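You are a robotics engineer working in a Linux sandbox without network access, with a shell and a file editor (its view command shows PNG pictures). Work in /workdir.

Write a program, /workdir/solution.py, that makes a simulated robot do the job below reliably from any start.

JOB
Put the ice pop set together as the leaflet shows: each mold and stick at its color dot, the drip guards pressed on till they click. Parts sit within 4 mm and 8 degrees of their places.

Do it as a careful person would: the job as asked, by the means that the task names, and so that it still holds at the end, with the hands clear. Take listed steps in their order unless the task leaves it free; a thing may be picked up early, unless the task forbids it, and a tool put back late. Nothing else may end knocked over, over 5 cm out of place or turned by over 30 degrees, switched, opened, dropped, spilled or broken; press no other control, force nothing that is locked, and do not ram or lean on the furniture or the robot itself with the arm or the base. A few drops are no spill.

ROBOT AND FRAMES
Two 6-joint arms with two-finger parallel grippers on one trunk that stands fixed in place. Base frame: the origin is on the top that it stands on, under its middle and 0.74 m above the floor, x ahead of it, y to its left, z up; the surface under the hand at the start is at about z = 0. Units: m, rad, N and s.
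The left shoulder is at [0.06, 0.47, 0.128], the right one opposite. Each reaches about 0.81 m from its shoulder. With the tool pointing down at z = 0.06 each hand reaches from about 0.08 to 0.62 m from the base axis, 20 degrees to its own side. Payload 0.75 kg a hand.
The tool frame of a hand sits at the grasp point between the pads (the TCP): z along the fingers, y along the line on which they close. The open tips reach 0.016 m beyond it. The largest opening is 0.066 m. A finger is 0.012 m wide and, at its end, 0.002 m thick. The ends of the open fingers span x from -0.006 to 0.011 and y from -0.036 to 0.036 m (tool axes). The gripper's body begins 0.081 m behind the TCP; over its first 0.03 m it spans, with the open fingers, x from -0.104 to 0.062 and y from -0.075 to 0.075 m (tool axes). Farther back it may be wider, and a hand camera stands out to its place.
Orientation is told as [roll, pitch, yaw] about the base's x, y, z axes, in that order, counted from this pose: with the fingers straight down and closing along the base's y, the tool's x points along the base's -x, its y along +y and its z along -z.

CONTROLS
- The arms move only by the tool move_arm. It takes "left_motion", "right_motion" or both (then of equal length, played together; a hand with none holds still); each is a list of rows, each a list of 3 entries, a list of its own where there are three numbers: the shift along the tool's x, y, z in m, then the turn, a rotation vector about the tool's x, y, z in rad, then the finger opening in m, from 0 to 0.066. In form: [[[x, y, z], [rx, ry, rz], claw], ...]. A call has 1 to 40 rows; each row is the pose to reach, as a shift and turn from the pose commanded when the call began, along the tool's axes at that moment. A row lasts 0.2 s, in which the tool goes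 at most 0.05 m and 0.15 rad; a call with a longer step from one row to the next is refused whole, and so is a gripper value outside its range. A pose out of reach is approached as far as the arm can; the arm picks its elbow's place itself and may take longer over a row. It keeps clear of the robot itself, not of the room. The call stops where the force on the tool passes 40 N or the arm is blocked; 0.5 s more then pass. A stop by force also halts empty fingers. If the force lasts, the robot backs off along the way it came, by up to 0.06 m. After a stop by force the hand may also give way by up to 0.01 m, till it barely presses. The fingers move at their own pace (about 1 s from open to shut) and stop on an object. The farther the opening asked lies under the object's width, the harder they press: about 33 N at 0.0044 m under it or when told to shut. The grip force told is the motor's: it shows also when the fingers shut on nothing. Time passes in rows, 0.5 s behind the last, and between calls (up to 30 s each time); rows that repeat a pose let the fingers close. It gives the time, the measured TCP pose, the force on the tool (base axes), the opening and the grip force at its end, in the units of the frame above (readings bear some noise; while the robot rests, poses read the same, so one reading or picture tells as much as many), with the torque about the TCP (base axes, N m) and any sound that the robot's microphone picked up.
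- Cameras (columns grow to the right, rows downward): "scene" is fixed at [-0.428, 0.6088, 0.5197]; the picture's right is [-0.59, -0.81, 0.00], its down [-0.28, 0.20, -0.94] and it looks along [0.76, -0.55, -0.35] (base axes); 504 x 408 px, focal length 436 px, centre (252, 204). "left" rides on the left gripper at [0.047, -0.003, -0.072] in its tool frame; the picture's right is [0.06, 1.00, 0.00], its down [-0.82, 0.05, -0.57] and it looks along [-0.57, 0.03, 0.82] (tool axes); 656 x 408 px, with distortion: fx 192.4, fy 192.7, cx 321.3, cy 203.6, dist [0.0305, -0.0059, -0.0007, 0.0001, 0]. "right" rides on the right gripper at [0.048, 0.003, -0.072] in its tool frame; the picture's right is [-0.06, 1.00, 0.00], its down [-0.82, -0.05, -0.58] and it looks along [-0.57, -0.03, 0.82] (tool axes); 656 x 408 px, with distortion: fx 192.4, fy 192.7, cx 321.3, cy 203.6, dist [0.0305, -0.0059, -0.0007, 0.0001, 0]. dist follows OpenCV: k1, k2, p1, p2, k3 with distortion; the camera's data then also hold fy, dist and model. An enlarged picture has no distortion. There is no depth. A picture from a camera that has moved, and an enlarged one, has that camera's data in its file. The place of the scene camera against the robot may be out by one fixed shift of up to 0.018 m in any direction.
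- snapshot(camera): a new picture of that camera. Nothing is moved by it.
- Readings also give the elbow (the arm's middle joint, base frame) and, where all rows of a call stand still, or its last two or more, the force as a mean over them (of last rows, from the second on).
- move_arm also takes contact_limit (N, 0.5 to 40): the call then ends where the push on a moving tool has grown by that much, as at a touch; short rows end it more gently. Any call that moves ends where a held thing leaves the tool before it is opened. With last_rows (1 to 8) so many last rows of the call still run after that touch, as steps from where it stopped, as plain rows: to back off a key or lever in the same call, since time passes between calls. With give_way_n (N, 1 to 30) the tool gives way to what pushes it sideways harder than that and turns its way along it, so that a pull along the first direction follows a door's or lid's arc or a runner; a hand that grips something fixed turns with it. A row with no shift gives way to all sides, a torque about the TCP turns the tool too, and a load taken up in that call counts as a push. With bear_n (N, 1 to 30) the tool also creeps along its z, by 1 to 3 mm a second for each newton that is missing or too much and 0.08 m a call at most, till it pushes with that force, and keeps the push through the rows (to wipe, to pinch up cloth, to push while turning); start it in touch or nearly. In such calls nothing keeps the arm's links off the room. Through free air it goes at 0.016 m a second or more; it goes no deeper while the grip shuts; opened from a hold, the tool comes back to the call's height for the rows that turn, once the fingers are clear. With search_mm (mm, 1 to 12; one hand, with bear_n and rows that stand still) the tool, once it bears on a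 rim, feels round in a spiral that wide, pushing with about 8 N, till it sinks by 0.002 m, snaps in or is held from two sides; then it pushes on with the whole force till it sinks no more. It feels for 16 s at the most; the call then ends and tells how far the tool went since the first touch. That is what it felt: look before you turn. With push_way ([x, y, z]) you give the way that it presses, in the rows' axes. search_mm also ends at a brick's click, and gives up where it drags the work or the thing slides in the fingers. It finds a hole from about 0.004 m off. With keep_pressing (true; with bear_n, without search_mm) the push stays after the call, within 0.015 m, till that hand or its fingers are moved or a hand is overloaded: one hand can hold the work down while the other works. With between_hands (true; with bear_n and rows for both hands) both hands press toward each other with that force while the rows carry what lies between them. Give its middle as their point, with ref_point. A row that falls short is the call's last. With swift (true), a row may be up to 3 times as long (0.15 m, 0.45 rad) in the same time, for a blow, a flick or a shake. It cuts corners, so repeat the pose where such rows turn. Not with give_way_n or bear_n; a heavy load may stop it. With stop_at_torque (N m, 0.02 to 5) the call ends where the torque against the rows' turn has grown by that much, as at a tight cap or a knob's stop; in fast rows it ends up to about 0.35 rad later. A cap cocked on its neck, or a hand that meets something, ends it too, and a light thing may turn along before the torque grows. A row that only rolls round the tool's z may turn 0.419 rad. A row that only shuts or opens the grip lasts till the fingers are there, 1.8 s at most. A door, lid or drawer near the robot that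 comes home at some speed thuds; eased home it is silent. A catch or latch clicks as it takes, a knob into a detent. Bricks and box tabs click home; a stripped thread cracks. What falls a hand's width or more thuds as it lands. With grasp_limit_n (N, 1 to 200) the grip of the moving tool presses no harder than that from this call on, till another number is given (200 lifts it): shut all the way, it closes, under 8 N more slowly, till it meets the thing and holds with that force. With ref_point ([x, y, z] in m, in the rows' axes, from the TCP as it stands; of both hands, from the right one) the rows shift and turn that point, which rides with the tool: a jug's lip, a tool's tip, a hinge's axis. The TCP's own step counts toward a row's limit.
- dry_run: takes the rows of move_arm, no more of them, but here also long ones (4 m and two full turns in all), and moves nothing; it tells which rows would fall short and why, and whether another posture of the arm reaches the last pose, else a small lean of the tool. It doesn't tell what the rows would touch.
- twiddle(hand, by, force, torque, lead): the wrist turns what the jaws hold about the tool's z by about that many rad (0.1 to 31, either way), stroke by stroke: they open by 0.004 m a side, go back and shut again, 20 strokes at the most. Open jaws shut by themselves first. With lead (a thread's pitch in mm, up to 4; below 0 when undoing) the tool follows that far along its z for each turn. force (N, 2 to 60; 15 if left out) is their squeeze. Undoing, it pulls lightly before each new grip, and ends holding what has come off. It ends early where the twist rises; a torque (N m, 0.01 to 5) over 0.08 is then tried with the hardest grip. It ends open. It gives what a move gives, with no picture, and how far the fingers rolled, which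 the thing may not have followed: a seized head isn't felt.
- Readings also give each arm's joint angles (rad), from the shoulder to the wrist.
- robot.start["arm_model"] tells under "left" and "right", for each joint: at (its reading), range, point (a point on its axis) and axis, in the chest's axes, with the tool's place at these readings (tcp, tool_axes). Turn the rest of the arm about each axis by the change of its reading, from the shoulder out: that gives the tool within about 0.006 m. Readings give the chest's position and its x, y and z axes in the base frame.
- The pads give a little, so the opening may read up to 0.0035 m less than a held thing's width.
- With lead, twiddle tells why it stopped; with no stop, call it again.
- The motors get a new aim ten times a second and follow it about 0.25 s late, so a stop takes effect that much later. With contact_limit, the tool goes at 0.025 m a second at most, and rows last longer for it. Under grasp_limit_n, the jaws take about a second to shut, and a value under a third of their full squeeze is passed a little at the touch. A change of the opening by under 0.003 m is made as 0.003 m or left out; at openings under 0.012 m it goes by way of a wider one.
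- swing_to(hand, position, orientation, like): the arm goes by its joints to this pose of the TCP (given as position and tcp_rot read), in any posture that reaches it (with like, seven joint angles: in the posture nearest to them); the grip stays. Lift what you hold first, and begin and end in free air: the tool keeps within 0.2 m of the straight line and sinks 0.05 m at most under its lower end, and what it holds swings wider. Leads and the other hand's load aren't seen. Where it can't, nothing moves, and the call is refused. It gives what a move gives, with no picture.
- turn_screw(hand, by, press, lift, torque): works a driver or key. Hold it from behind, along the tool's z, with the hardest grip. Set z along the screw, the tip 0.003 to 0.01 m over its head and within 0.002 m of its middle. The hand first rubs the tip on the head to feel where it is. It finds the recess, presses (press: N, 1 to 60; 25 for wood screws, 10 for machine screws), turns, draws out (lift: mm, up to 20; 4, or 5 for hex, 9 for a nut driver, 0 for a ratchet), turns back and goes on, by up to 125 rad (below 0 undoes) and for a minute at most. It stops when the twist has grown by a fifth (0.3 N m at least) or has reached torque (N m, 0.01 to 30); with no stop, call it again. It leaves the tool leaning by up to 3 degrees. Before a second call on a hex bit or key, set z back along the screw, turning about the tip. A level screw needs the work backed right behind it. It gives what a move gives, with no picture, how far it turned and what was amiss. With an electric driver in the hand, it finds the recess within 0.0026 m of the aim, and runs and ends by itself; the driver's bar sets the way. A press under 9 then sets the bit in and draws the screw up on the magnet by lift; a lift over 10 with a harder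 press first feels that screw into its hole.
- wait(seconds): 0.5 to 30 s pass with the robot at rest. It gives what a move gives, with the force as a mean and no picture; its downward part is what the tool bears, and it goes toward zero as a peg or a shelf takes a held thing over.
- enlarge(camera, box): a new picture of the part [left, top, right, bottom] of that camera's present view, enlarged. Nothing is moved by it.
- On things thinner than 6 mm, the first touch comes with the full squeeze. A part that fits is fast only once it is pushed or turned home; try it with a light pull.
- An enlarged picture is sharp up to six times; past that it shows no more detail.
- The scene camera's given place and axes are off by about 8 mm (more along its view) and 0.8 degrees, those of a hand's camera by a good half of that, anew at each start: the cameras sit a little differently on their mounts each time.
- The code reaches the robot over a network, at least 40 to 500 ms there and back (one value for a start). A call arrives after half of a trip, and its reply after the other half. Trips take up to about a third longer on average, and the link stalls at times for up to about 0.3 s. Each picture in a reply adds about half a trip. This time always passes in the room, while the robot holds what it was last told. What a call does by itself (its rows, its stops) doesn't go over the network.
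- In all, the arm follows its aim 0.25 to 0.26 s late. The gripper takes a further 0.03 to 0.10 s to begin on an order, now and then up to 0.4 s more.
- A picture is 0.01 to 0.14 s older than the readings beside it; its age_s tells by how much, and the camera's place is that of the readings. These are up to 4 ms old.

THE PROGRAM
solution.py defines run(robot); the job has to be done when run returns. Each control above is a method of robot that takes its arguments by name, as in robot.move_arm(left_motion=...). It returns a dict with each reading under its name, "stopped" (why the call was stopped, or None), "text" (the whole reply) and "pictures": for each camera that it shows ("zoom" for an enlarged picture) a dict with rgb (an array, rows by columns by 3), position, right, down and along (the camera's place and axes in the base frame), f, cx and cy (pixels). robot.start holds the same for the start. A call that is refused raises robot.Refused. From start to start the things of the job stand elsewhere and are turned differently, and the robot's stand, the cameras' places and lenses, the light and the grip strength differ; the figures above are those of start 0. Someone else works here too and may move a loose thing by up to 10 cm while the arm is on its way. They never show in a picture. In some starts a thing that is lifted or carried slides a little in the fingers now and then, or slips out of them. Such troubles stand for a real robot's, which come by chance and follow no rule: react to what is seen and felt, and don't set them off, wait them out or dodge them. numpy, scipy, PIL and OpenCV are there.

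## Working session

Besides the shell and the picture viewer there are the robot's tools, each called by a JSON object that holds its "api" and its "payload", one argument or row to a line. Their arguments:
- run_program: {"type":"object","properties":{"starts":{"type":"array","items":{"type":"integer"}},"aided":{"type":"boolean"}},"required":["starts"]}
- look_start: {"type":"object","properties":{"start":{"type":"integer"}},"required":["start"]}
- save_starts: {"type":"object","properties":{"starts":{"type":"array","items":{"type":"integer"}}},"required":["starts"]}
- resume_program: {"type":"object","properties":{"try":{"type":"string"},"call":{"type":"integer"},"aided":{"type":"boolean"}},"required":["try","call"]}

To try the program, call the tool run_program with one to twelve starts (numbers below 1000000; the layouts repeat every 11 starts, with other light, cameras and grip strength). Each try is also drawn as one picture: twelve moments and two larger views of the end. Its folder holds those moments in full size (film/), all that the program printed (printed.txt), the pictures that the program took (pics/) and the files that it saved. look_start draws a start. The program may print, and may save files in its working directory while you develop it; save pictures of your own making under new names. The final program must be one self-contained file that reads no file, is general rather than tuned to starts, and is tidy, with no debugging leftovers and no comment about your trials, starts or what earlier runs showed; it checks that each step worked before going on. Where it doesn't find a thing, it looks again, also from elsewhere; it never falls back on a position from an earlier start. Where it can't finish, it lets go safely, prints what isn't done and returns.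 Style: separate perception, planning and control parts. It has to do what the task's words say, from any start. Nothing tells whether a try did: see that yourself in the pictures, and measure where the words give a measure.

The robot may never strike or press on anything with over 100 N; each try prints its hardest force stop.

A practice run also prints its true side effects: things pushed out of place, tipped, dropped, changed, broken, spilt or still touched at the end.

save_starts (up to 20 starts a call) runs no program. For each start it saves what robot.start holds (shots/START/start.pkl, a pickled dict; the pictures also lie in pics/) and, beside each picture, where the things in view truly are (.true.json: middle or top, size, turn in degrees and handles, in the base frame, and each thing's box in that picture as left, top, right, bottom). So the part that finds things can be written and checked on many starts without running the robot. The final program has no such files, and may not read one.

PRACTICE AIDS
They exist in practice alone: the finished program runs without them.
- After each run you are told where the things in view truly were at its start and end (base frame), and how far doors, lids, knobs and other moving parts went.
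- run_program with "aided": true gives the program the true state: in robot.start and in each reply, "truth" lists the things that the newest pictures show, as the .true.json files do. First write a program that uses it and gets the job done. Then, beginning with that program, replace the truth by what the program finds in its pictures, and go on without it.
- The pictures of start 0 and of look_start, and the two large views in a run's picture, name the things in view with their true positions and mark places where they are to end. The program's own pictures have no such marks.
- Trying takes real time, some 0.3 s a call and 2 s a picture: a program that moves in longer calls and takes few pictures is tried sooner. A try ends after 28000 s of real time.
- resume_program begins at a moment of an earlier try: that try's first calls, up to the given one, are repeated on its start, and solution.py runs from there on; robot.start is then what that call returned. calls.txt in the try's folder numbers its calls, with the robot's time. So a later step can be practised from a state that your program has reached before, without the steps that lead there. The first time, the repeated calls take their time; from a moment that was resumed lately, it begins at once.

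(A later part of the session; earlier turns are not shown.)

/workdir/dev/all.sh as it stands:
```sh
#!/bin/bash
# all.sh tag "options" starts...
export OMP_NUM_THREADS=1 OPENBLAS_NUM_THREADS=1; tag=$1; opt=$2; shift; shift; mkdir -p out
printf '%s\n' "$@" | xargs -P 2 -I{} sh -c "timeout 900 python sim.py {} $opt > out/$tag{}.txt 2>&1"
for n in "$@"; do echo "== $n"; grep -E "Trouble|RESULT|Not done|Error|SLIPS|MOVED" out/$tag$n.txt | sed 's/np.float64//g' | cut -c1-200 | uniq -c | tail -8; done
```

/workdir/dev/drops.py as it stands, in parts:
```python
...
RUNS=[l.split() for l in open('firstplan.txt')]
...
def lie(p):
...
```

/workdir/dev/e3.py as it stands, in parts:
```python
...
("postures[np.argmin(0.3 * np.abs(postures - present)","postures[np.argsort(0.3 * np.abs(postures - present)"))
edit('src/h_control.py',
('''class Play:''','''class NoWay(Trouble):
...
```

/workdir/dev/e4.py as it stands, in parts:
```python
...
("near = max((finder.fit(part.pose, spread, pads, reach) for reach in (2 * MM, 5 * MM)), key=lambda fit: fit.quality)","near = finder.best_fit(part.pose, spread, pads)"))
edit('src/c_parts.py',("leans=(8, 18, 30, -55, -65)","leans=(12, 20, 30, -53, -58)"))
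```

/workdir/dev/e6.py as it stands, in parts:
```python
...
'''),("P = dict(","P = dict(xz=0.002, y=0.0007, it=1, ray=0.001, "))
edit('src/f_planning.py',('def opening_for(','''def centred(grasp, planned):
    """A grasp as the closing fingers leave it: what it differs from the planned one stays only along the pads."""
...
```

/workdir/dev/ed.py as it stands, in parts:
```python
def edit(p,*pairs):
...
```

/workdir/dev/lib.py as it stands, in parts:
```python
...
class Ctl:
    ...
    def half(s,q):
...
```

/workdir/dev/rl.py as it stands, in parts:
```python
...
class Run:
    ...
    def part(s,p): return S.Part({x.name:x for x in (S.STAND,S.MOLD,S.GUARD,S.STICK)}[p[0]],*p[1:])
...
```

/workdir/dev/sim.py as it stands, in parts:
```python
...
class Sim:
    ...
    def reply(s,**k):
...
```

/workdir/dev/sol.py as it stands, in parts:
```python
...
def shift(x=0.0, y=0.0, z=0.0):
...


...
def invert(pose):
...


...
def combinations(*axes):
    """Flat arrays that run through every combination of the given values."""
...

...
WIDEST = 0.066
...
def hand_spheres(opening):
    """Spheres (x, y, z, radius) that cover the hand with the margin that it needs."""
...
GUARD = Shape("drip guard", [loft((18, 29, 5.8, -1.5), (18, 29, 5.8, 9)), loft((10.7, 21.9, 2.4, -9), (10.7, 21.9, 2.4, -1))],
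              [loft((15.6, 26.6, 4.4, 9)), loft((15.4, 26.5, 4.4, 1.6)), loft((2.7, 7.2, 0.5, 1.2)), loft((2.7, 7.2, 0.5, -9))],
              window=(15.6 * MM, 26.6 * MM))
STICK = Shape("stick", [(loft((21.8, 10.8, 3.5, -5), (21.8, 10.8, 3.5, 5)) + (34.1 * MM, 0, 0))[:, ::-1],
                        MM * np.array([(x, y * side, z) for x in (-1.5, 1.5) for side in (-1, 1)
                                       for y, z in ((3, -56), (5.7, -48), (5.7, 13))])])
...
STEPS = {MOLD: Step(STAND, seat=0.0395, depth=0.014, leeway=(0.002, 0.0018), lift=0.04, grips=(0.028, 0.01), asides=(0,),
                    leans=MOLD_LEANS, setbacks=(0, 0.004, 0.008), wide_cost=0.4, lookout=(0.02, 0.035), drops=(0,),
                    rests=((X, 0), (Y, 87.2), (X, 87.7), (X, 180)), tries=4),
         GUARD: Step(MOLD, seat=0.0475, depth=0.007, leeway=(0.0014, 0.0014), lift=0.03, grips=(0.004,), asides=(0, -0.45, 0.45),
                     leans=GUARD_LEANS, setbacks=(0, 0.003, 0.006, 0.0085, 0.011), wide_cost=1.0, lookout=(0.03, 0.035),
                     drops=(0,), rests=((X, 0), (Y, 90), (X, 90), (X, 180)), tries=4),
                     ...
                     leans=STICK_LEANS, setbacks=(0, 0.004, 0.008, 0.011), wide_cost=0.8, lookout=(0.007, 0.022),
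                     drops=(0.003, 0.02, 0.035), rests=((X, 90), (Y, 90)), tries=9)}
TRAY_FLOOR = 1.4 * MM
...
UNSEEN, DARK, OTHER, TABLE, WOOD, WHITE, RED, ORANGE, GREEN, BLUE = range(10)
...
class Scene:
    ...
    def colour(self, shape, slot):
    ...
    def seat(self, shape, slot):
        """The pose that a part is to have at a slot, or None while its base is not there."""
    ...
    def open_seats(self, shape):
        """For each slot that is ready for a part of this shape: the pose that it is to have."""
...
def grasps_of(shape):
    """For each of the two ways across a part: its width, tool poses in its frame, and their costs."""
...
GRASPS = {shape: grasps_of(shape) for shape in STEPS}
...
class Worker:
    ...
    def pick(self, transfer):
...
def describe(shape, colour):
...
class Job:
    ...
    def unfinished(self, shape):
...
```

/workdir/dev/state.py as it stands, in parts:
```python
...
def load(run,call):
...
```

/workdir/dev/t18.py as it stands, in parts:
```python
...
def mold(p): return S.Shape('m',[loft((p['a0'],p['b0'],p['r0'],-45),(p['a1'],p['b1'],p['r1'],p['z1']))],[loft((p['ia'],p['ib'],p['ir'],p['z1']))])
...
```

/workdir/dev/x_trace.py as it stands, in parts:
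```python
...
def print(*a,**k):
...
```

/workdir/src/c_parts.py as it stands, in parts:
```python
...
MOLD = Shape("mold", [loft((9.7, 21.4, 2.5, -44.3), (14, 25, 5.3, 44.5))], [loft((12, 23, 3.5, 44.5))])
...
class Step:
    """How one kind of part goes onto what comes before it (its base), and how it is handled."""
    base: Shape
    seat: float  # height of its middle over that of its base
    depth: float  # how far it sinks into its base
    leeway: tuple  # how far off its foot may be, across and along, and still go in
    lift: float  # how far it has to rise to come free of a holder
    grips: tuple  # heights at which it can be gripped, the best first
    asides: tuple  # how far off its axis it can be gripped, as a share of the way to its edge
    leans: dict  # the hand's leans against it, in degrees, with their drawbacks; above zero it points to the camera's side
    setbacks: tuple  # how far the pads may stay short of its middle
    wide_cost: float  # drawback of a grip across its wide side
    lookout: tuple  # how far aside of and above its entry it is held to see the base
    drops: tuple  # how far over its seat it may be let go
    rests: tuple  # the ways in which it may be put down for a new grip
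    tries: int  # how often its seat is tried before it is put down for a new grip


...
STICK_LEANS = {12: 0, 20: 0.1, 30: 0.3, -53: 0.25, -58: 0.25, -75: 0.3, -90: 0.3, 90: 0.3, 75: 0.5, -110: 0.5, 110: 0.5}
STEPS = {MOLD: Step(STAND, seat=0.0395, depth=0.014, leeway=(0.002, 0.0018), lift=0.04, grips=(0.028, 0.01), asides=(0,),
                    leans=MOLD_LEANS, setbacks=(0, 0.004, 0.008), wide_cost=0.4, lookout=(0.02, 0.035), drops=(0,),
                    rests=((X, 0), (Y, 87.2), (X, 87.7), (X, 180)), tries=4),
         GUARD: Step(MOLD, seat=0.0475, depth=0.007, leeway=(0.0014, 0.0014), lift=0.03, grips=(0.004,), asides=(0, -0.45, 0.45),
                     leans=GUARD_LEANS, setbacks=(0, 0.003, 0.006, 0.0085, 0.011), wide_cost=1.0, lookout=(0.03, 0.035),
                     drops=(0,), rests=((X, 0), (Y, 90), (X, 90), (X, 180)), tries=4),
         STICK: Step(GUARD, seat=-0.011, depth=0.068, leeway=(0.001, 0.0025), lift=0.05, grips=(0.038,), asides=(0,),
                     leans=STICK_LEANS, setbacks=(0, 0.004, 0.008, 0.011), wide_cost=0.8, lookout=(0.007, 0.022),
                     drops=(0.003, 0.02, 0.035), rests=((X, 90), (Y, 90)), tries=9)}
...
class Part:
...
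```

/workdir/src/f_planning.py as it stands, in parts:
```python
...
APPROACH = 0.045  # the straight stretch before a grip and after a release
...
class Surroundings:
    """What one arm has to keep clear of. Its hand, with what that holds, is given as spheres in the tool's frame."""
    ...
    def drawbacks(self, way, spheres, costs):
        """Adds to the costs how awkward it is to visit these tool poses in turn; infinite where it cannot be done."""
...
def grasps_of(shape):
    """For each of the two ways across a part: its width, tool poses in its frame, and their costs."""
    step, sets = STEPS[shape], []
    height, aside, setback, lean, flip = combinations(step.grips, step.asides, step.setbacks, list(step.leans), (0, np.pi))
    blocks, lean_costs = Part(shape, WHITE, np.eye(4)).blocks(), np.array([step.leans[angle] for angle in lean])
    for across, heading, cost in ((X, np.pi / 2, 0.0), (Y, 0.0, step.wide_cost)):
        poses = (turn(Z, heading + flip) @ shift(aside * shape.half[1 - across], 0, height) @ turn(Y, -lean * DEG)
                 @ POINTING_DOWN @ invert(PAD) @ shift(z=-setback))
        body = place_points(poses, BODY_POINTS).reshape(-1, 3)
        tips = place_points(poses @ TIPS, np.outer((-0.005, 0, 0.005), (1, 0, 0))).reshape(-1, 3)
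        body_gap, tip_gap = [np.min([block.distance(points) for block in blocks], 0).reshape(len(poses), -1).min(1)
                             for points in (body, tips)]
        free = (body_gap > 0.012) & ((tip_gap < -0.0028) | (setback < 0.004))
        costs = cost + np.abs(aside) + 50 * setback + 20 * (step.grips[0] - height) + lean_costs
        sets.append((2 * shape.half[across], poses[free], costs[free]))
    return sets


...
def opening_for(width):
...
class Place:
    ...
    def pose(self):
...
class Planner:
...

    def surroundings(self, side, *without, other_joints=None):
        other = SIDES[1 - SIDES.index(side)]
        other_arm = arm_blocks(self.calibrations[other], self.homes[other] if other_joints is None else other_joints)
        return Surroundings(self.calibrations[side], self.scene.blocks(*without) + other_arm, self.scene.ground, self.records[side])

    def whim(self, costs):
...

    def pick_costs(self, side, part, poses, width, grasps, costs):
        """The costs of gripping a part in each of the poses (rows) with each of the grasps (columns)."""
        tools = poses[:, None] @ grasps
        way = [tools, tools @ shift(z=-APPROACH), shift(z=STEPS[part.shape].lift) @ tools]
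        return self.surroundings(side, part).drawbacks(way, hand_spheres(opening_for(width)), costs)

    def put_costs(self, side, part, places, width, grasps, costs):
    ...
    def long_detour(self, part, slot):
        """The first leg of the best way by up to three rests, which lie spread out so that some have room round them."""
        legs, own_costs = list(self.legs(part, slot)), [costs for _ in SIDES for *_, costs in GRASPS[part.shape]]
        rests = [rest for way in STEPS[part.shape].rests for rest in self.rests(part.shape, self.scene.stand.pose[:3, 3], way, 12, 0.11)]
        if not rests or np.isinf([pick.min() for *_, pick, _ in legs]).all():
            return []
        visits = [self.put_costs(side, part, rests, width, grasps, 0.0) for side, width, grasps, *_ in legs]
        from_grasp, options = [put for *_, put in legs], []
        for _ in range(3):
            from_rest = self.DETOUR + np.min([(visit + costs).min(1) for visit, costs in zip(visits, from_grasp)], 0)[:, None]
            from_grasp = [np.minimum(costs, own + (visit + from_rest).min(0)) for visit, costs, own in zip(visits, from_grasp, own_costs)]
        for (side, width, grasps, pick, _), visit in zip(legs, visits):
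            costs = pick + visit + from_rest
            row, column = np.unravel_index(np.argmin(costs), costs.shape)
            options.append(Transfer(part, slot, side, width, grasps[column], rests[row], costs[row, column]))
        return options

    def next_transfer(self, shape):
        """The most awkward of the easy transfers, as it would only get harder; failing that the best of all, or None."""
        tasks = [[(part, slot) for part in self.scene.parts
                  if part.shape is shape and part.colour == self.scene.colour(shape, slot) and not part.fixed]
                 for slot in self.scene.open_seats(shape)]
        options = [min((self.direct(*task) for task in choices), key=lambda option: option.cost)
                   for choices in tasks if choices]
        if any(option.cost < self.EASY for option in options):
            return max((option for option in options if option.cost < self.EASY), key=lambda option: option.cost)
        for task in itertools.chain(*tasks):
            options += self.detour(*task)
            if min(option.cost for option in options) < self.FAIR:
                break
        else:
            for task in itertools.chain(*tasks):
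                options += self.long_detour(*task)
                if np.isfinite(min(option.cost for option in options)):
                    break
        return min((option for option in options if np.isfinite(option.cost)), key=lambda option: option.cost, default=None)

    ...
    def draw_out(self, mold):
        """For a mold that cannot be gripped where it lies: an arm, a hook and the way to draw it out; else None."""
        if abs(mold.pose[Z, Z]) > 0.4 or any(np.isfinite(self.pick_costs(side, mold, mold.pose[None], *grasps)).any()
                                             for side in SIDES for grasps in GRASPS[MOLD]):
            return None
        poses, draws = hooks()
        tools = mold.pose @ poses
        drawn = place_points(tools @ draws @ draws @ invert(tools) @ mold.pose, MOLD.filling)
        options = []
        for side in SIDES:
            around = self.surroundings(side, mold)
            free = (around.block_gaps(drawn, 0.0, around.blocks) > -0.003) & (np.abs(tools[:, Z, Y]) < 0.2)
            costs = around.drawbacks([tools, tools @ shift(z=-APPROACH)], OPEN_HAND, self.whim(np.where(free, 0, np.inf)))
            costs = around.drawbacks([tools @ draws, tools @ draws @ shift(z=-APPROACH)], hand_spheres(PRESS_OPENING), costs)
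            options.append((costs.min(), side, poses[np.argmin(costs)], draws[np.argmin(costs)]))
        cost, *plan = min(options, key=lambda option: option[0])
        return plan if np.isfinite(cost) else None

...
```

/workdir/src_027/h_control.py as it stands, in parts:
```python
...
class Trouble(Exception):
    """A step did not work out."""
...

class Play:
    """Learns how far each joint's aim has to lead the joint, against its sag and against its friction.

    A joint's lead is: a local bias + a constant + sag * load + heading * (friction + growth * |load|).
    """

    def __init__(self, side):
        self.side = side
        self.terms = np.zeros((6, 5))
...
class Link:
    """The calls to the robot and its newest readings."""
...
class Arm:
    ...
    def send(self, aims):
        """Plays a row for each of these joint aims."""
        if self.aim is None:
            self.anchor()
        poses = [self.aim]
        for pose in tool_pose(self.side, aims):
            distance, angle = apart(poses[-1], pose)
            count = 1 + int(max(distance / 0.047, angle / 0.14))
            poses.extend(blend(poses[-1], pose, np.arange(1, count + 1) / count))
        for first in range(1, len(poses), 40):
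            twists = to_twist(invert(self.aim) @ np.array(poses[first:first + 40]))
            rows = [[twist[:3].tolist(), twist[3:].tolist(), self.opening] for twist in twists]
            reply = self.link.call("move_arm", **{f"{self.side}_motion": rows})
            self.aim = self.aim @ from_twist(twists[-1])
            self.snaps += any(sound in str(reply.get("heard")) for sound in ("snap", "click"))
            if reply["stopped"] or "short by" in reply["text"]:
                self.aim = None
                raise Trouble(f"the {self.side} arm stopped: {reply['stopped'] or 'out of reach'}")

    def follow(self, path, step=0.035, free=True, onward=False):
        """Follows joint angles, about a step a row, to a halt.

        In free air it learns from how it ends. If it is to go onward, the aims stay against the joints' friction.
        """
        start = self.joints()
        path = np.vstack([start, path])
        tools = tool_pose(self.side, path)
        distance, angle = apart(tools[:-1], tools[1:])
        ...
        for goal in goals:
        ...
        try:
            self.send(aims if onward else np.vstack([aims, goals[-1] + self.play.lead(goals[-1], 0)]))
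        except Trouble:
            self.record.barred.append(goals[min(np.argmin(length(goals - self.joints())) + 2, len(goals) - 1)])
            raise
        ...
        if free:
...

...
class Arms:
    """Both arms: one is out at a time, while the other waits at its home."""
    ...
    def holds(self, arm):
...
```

```bash
cd /workdir/dev; cat > /tmp/e1.py <<'E'
from ed import edit
edit('src/c_parts.py',('drops=(0.003, 0.02, 0.035)','drops=(0.003, 0.02, 0.035, 0.048)'))
E
PYTHONPATH=. python /tmp/e1.py; cd ..; python build.py; cd dev; export OMP_NUM_THREADS=1 OPENBLAS_NUM_THREADS=1
cat > /tmp/d2.py <<'E'
import sol as S, runpy, sys
S.STEPS[S.STICK].grips=(0.038,0.022,0.049); S.GRASPS[S.STICK]=S.grasps_of(S.STICK)
sys.argv=['drops.py','stick','6']; runpy.run_path('drops.py',run_name='__main__')
E
(PYTHONPATH=. timeout 570 python /tmp/d2.py > out/ds3.txt 2>&1 & timeout 570 python drops.py stick 6 > out/ds2.txt 2>&1; wait); for f in out/ds2.txt out/ds3.txt; do cut -c1-130 $f | grep -v "^ok"; tail -1 $f; done
```

```text
2349 lines
FAIL 2 0 -x [ 227 -112    5] none
FAIL 2 2 -x [252 -94   5] none
FAIL 2 3 -x [ 349 -284   13] none
FAIL 3 0 -x [ 210 -152    5] none
FAIL 3 1 -x [ 366 -171    5] none
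FAIL 3 4 -x [ 313 -344   13] none
FAIL 4 3 -x [ 353 -284   13] none
FAIL 4 5 -x [ 398 -349   13] none
FAIL 5 2 -x [ 183 -144    5] none
FAIL 5 5 -x [ 146 -168    5] none
FAIL 6 2 -x [ 286 -108    5] none
FAIL 6 3 -x [ 399 -289   13] none
FAIL 6 4 -x [ 243 -188    5] none
FAIL 7 0 -x [ 332 -339   13] none
FAIL 8 0 -x [ 228 -186    5] none
FAIL 8 2 -x [ 402 -191    5] none
FAIL 8 3 -x [ 211 -192    5] none
RESULT stick 49 66
RESULT stick 49 66
Traceback (most recent call last):
  File "/tmp/d2.py", line 1, in <module>
    import sol as S, runpy, sys
  File "/workdir/dev/sol.py", line 10, in <module>
    import cv2
ModuleNotFoundError: No module named 'cv2'
ModuleNotFoundError: No module named 'cv2'
```

```bash
cd /workdir/dev; export OMP_NUM_THREADS=1 OPENBLAS_NUM_THREADS=1; (PYTHONPATH=.:$PYTHONPATH timeout 570 python /tmp/d2.py > out/ds3.txt 2>&1 & timeout 570 python drops.py mold 8 1 2 3 7 9 > out/dm1.txt 2>&1; wait); grep -v "^ok" out/ds3.txt | cut -c1-100; cut -c1-130 out/dm1.txt | grep -v "+z \["
```

```text
FAIL 2 2 -x [252 -94   5] none
FAIL 3 0 -x [ 210 -152    5] none
FAIL 3 1 -x [ 366 -171    5] none
FAIL 3 4 -x [ 313 -344   13] none
FAIL 4 5 -x [ 398 -349   13] none
FAIL 5 2 -x [ 183 -144    5] none
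FAIL 5 5 -x [ 146 -168    5] none
FAIL 6 3 -x [ 399 -289   13] none
FAIL 6 4 -x [ 243 -188    5] none
FAIL 7 0 -x [ 332 -339   13] none
FAIL 8 0 -x [ 228 -186    5] none
FAIL 8 2 -x [ 402 -191    5] none
FAIL 8 3 -x [ 211 -192    5] none
RESULT stick 53 66
ok   1 1 -x [347  76  12] +z 5 (1s) | seat 0 (0s)
ok   1 2 -x [384  64  12] +z 5 (1s) | seat 0 (0s)
ok   1 4 +y [343  55  23] +z 3 (1s) | seat 0 (0s)
ok   1 6 +x [391  21  12] +z 3 (1s) | seat 0 (0s)
FAIL 1 7 -x [330  57  12] none
ok   2 0 -z [190 115  44] +y 5 (13s) | seat 2 (0s)
ok   2 2 -y [283 119  23] +z 7 (13s) | seat 0 (0s)
ok   2 3 +x [188 117  12] +z 4 (1s) | seat 0 (0s)
ok   2 5 -z [223 126  44] -z 7 (13s) | +y 5 (13s) | seat 2 (0s)
FAIL 2 6 +x [299 103  12] none
ok   2 7 -y [359 130  23] +z 3 (1s) | seat 0 (0s)
ok   3 2 -y [163 104  23] seat 2 (0s)
ok   3 3 -z [202  80  44] -z 7 (12s) | +y 5 (12s) | seat 2 (0s)
ok   3 5 -z [326  87  44] +y 6 (12s) | seat 2 (0s)
ok   3 6 +y [210  86  23] seat 4 (1s)
ok   3 7 -y [328  12  23] seat 3 (1s)
ok   7 0 +y [251  82  23] seat 2 (0s)
ok   7 1 -z [247  53  44] -z 7 (12s) | +y 5 (13s) | seat 2 (0s)
ok   7 2 -x [159  80  12] -x 6 (12s) | +z 3 (1s) | seat 0 (0s)
ok   7 3 -z [357  33  44] -z 7 (13s) | +y 5 (14s) | seat 2 (0s)
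ok   7 4 +x [314  44  12] -z 10 (12s) | +y 5 (11s) | seat 2 (0s)
ok   7 5 -z [371  38  44] -z 7 (11s) | +y 5 (11s) | seat 2 (0s)
ok   7 6 +x [342  40  12] +z 3 (1s) | seat 0 (0s)
ok   9 1 -z [184 -14  44] -z 8 (12s) | +y 5 (12s) | seat 3 (0s)
ok   9 2 -z [270  42  44] -x 7 (12s) | seat 3 (1s)
ok   9 3 +x [198 362  12] +z 3 (1s) | seat 0 (0s)
ok   9 4 -y [148  91  23] +z 3 (1s) | seat 0 (0s)
ok   9 6 +y [279  75  23] +z 3 (1s) | seat 0 (0s)
FAIL 9 7 +x [395 -73  12] none
RESULT mold 37 40
```

```bash
cd /workdir/dev; grep -n "grips" ../src/*.py | cut -c1-170; cat > /tmp/e1.py <<'E'
from ed import edit
edit('src/c_parts.py',
("    grips: tuple  # heights at which it can be gripped, the best first\n","    grips: dict  # the heights at which it can be gripped, with their drawbacks\n"),
("grips=(0.028, 0.01), asides=(0,),\n                    leans","grips={0.028: 0, 0.01: 0.36},\n                    asides=(0,), leans"),
("grips=(0.004,), asides=(0, -0.45, 0.45),\n                     leans","grips={0.004: 0},\n                     asides=(0, -0.45, 0.45), leans"),
("grips=(0.038,), asides=(0,),\n                     leans","grips={0.038: 0, 0.022: 2.5, 0.049: 2.5},\n                     asides=(0,), leans"))
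edit('src/f_planning.py',
("combinations(step.grips, step.asides, step.setbacks, list(step.leans), (0, np.pi))","combinations(list(step.grips), step.asides, step.setbacks, list(step.leans), (0, np.pi))"),
("""    blocks, lean_costs = Part(shape, WHITE, np.eye(4)).blocks(), np.array([step.leans[angle] for angle in lean])
""","""    costs = np.abs(aside) + 50 * setback + [step.grips[z] + step.leans[angle] for z, angle in zip(height, lean)]
    blocks = Part(shape, WHITE, np.eye(4)).blocks()
"""),
("""        costs = cost + np.abs(aside) + 50 * setback + 20 * (step.grips[0] - height) + lean_costs
        sets.append((2 * shape.half[across], poses[free], costs[free]))
""","""        sets.append((2 * shape.half[across], poses[free], cost + costs[free]))
"""))
E
PYTHONPATH=.:$PYTHONPATH python /tmp/e1.py; cd ..; python build.py; cd dev
cat > flow.py <<'E'
"""flow.py [old] layouts: planner-only run of the whole job"""
import sys
if sys.argv[1]=='old': import sol_027; sys.modules['sol']=sol_027
from drops import *
for i in map(int,sys.argv[2:]):
    job=state.load(RUNS[i][0],int(RUNS[i][1])); sc,pl=job.scene,job.planner; out=[]; T0=time.time()
    for shape in STEPS:
        for it in range(14):
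            if not job.unfinished(shape): break
            plans=[(p,pl.draw_out(p)) for p in sc.parts if shape is MOLD and p.shape is MOLD and not p.fixed]; plans=[x for x in plans if x[1]]
            if plans: part,plan=plans[0]; T=part.pose@plan[1]; part.pose=T@plan[2]@invert(T)@part.pose; out.append('draw'); continue
            t=pl.next_transfer(shape)
            if t is None: out.append('NONE'); break
            lean=round(np.degrees(np.arctan2(-t.grasp[2,0],-t.grasp[2,2]))); a=lie(t.part)
            if t.rest: t.part.pose=t.rest.pose
            else: t.part.pose=sc.seat(shape,t.slot); t.part.slot=t.slot
            if t.rest or t.cost>2.5 or a!='+z': out.append('%s%d:%s>%s %s%.0f/%d c%.0f'%(shape.name[0],t.slot,a,lie(t.part) if t.rest else 'S',t.side[0],t.width*1000,lean,t.cost))
        if job.unfinished(shape): break
    print(i,'%.0fs'%(time.time()-T0),' | '.join(out),flush=True)
E
export OMP_NUM_THREADS=1 OPENBLAS_NUM_THREADS=1; (timeout 570 python flow.py old 0 1 2 3 4 5 6 7 8 9 10 > out/f0.txt 2>&1 & timeout 570 python flow.py new 0 1 2 3 4 5 6 7 8 9 10 > out/f1.txt 2>&1; wait); paste -d'\n' out/f0.txt out/f1.txt
```

```text
../src/c_parts.py:146:    grips: tuple  # heights at which it can be gripped, the best first
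../src/c_parts.py:162:STEPS = {MOLD: Step(STAND, seat=0.0395, depth=0.014, leeway=(0.002, 0.0018), lift=0.04, grips=(0.028, 0.01), asides=(0,),
../src/c_parts.py:165:         GUARD: Step(MOLD, seat=0.0475, depth=0.007, leeway=(0.0014, 0.0014), lift=0.03, grips=(0.004,), asides=(0, -0.45, 0.45),
../src/c_parts.py:168:         STICK: Step(GUARD, seat=-0.011, depth=0.068, leeway=(0.001, 0.0025), lift=0.05, grips=(0.038,), asides=(0,),
../src/f_planning.py:201:    height, aside, setback, lean, flip = combinations(step.grips, step.asides, step.setbacks, list(step.leans), (0, np.pi))
../src/f_planning.py:211:        costs = cost + np.abs(aside) + 50 * setback + 20 * (step.grips[0] - height) + lean_costs
../src/f_planning.py:269:    """Chooses arms, grips and places."""
2349 lines
0 28s m0:-x>S l50/65 c3 | m3:-x>+z l50/65 c3 | m1:-x>-x l50/-90 c23 | m1:-x>+z l50/-65 c5
0 44s m0:-x>S l50/65 c3 | m3:-x>+z l50/65 c4 | m1:-x>-x l50/-90 c5 | m1:-x>S r50/52 c3
1 25s m2:-x>-x l50/90 c23 | m2:-x>-x l50/-90 c23 | m2:-x>+z l50/65 c3
1 39s m2:-x>-x l50/90 c5 | m2:-x>S l50/52 c3
2 22s d3:+z>S r58/-42 c3
2 27s d3:+z>S r58/-42 c3
3 16s m1:-x>S r50/42 c2
3 20s m1:-x>S r50/42 c2
4 18s m2:-x>S r50/52 c3 | d3:+z>+z r58/-42 c4
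4 20s m2:-x>S r50/52 c3 | d3:+z>+z r58/-42 c5
5 31s m2:-x>S l50/65 c3 | m1:+y>S r28/42 c9 | m0:-x>-x l50/-90 c23 | m0:-x>-x l50/-90 c23 | m0:-x>+z l50/-65 c5
5 20s m2:-x>S l50/65 c3 | m0:-x>-x l50/-90 c5 | m0:-x>S l50/52 c3 | NONE
6 21s m0:-x>+z l50/-65 c6
6 39s m0:-x>-x l50/90 c5 | m0:-x>+z r50/65 c3
7 23s m2:+y>S r28/52 c3 | m0:-x>+z l50/65 c3
7 24s m2:+y>S r28/52 c3 | m0:-x>+z l50/52 c3
8 19s m2:-x>S r50/65 c3 | m3:+y>S l28/52 c2 | m0:+y>+y l28/-90 c3 | m0:+y>S l28/65 c2
8 24s m2:-x>S r50/65 c3 | m3:+y>S l28/52 c2 | m0:+y>+y l28/-90 c3 | m0:+y>S l28/65 c2
9 25s m2:-x>S r50/52 c3 | m1:-x>+z l50/65 c4 | m3:-x>-x l50/-90 c24 | m3:-x>+z l50/65 c3
9 38s m2:-x>S r50/52 c3 | m1:-x>S l50/-65 c5 | m3:-x>-x l50/-90 c8 | m3:-x>+z r50/65 c3
10 19s m0:-x>+z l50/65 c3 | d0:+z>S r58/0 c3 | d1:+z>S r36/-15 c3
10 24s m0:-x>+z l50/65 c4 | d0:+z>S r58/0 c3 | d1:+z>S r36/-15 c3
```

```bash
cd /workdir/dev; cat > /tmp/e1.py <<'E'
from ed import edit
edit('src/f_planning.py',
('''    def pick_costs(self, side, part, poses, width, grasps, costs):
        """The costs of gripping a part in each of the poses (rows) with each of the grasps (columns)."""
        tools = poses[:, None] @ grasps
        way = [tools, tools @ shift(z=-APPROACH), shift(z=STEPS[part.shape].lift) @ tools]
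        return self.surroundings(side, part).drawbacks(way, hand_spheres(opening_for(width)), costs)
''','''    def pick_costs(self, side, part, poses, width, grasps, costs, besides=()):
        """The costs of gripping a part in each of the poses (rows) with each of the grasps (columns)."""
        tools = poses[:, None] @ grasps
        way = [tools, tools @ shift(z=-APPROACH), shift(z=STEPS[part.shape].lift) @ tools]
        return self.surroundings(side, part, besides=besides).drawbacks(way, hand_spheres(opening_for(width)), costs)

    def can_grip(self, part, besides=()):
        """Whether a part can be gripped where it lies, with these further blocks in the way."""
        return any(np.isfinite(self.pick_costs(side, part, part.pose[None], *grasps, besides)).any()
                   for side in SIDES for grasps in GRASPS[part.shape])
'''),
('''    def surroundings(self, side, *without, other_joints=None):''','''    def surroundings(self, side, *without, besides=(), other_joints=None):'''),
('''        return Surroundings(self.calibrations[side], self.scene.blocks(*without) + other_arm, self.scene.ground, self.records[side])
''','''        blocks = [*self.scene.blocks(*without), *besides, *other_arm]
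        return Surroundings(self.calibrations[side], blocks, self.scene.ground, self.records[side])
'''),
(('''    def next_transfer(self, shape):''','''        options = [min((self.direct'''),'''    def next_transfer(self, shape):
        """What to move next, if anything: first the parts that could not be gripped once the seats are filled."""
        seats = self.scene.open_seats(shape)
        loose = [part for part in self.scene.parts if part.shape is shape and not part.fixed]
        filled = [block for seat in seats.values() for block in Part(shape, WHITE, seat).blocks()]
        for parts in ([part for part in loose if not self.can_grip(part, filled)], loose):
            transfer = self.best_transfer([[(part, slot) for part in parts if part.colour == self.scene.colour(shape, slot)]
                                           for slot in seats])
            if transfer:
                return transfer
        return None

    def best_transfer(self, tasks):
        """Given the choice of parts for each slot: the most awkward of the easy transfers, as it would only get harder;
        failing that the best of all, or None.
        """
'''),
('''        if abs(mold.pose[Z, Z]) > 0.4 or any(np.isfinite(self.pick_costs(side, mold, mold.pose[None], *grasps)).any()
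                                             for side in SIDES for grasps in GRASPS[MOLD]):
''','''        if abs(mold.pose[Z, Z]) > 0.4 or self.can_grip(mold):
'''))
E
cat ed.py; PYTHONPATH=.:$PYTHONPATH python /tmp/e1.py; cd ..; python build.py; sed -n '/def next_transfer/,/def place_for/p' src/f_planning.py
```

```text
def edit(p,*pairs):
    p='/workdir/'+p; s=open(p).read()
    for a,b in pairs:
        if isinstance(a,tuple): i=s.index(a[0]); j=s.index(a[1],i) if a[1] else len(s); s=s[:i]+b+s[j:]
        else:
            assert s.count(a)>=1,(p,a); s=s.replace(a,b)
    open(p,'w').write(s)
2365 lines
    def next_transfer(self, shape):
        """What to move next, if anything: first the parts that could not be gripped once the seats are filled."""
        seats = self.scene.open_seats(shape)
        loose = [part for part in self.scene.parts if part.shape is shape and not part.fixed]
        filled = [block for seat in seats.values() for block in Part(shape, WHITE, seat).blocks()]
        for parts in ([part for part in loose if not self.can_grip(part, filled)], loose):
            transfer = self.best_transfer([[(part, slot) for part in parts if part.colour == self.scene.colour(shape, slot)]
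                                           for slot in seats])
            if transfer:
                return transfer
        return None

    def best_transfer(self, tasks):
        """Given the choice of parts for each slot: the most awkward of the easy transfers, as it would only get harder;
        failing that the best of all, or None.
        """
        options = [min((self.direct(*task) for task in choices), key=lambda option: option.cost)
                   for choices in tasks if choices]
        if any(option.cost < self.EASY for option in options):
            return max((option for option in options if option.cost < self.EASY), key=lambda option: option.cost)
        for task in itertools.chain(*tasks):
            options += self.detour(*task)
            if min(option.cost for option in options) < self.FAIR:
                break
        else:
            for task in itertools.chain(*tasks):
                options += self.long_detour(*task)
                if np.isfinite(min(option.cost for option in options)):
                    break
        return min((option for option in options if np.isfinite(option.cost)), key=lambda option: option.cost, default=None)

    def place_for(self, transfer, seat_allowed):
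```

```bash
cd /workdir/dev; cat > /tmp/e1.py <<'E'
from ed import edit
edit('src/f_planning.py',
('''        loose = [part for part in self.scene.parts if part.shape is shape and not part.fixed]
''','''        loose = [part for part in self.scene.parts if part.shape is shape and not part.fixed and self.can_grip(part)]
'''),
('''        if not rests or np.isinf([pick.min() for *_, pick, _ in legs]).all():
''','''        if not rests:
'''))
E
PYTHONPATH=.:$PYTHONPATH python /tmp/e1.py; cd ..; python build.py; cd dev; export OMP_NUM_THREADS=1 OPENBLAS_NUM_THREADS=1; (timeout 570 python flow.py new 0 1 2 3 4 > out/f0.txt 2>&1 & timeout 570 python flow.py new 5 6 7 8 9 10 > out/f1.txt 2>&1; wait); cat out/f0.txt out/f1.txt
```

```text
2365 lines
0 44s m0:-x>S l50/65 c3 | m3:-x>+z l50/65 c4 | m1:-x>-x l50/-90 c5 | m1:-x>S r50/52 c3
1 38s m2:-x>-x l50/90 c5 | m2:-x>S l50/52 c3
2 29s d3:+z>S r58/-42 c3
3 21s m1:-x>S r50/42 c2
4 22s m2:-x>S r50/52 c3 | d3:+z>+z r58/-42 c5
5 52s m1:+y>S r28/42 c9 | m2:-x>S l50/52 c3 | m0:-x>-x l50/-90 c5 | m0:-x>S l50/52 c3
6 40s m0:-x>-x l50/90 c5 | m0:-x>+z r50/65 c3
7 25s m2:+y>S r28/52 c3 | m0:-x>+z l50/52 c3
8 25s m2:-x>S r50/65 c3 | m3:+y>S l28/52 c2 | m0:+y>+y l28/-90 c3 | m0:+y>S l28/65 c2
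9 40s m2:-x>S r50/52 c3 | m1:-x>S l50/-65 c5 | m3:-x>-x l50/-90 c8 | m3:-x>+z r50/65 c3
10 22s m0:-x>+z l50/65 c4 | d0:+z>S r58/0 c3 | d1:+z>S r36/-15 c3
```

```bash
cd /workdir/dev; sed -i 's/timeout 900/timeout 1500/' all.sh; ./all.sh sl "slip=0.012 seed=1" 0 1 2 3
```

```text
Still running in the background as job /tmp/bash_jobs.1000/addb4b677629 (pid 15450).
```

```bash
cd /workdir/dev; cat > /tmp/e1.py <<'E'
from ed import edit
edit('src/h_control.py',
('''class Play:''','''class Stopped(Trouble):
    """An arm was held up short of a posture."""


class Play:'''),
('''                self.aim = None
                raise Trouble(f"the {self.side} arm stopped: {reply['stopped'] or 'out of reach'}")
''','''                self.aim = None
                kind = Trouble if "left the tool" in str(reply["stopped"]) else Stopped
                raise kind(f"the {self.side} arm stopped: {reply['stopped'] or 'out of reach'}")
'''),
('''        except Trouble:
            self.record.barred''','''        except Stopped:
            self.record.barred'''))
E
PYTHONPATH=.:$PYTHONPATH python /tmp/e1.py
cat > x_drop.py <<'E'
def _install_drops(robot):
    rng=np.random.default_rng(int(abs(robot.start['left_position'][0])*1e4+abs(robot.start['right_position'][1])*1e7+robot.start['pictures']['scene']['rgb'].sum()))
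    todo={sh:int(rng.integers(1,5)) for sh,p in ((MOLD,DROP_P[0]),(GUARD,DROP_P[1]),(STICK,DROP_P[2])) if rng.random()<p}; count={}; box=[]
    old_init,old_call,old_move=Arms.__init__,Link.call,Arms.move
    def init(s,r): old_init(s,r); box.append(s)
    def move(s,arm,joints,opening=WIDEST):
        t=s.carried
        if s.holds(arm) and not hasattr(t,'counted'):
            t.counted=True; sh=t.part.shape; count[sh]=count.get(sh,0)+1; s.drop_now=count[sh]==todo.get(sh)
        try: return old_move(s,arm,joints,opening)
        finally: s.drop_now=False
    def call(s,name,**k):
        if name=='move_arm' and box and getattr(box[0],'drop_now',False):
            key=list(k)[0]; rows=k[key]; t=box[0].carried; box[0].drop_now=False; n=max(2,int((len(rows)-3)*rng.uniform(.1,.6)))
            old_call(s,name,**{key:rows[:n]}); r=dict(old_call(s,name,**{key:[[[0,0,0],[0,0,0],min(.066,t.width+.014)]]}))
            print('Trouble: INJECTED drop of %s row %d/%d at %s'%(describe(t.part.shape,t.part.colour),n,len(rows),np.round(r[t.side+'_position'],3)))
            r['stopped']='the held thing left the tool'; return r
        return old_call(s,name,**k)
    Arms.__init__,Link.call,Arms.move=init,call,move
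DROP_P=(.4,.6,1.)
_run1=run
def run(robot):
    _install_drops(robot); _run1(robot)
E
cat ../mk.sh
```

```text
#!/bin/bash
# traced dev build
cd /workdir; python build.py dev dev/trace_hooks.py dev/x_trace.py "$@"
```

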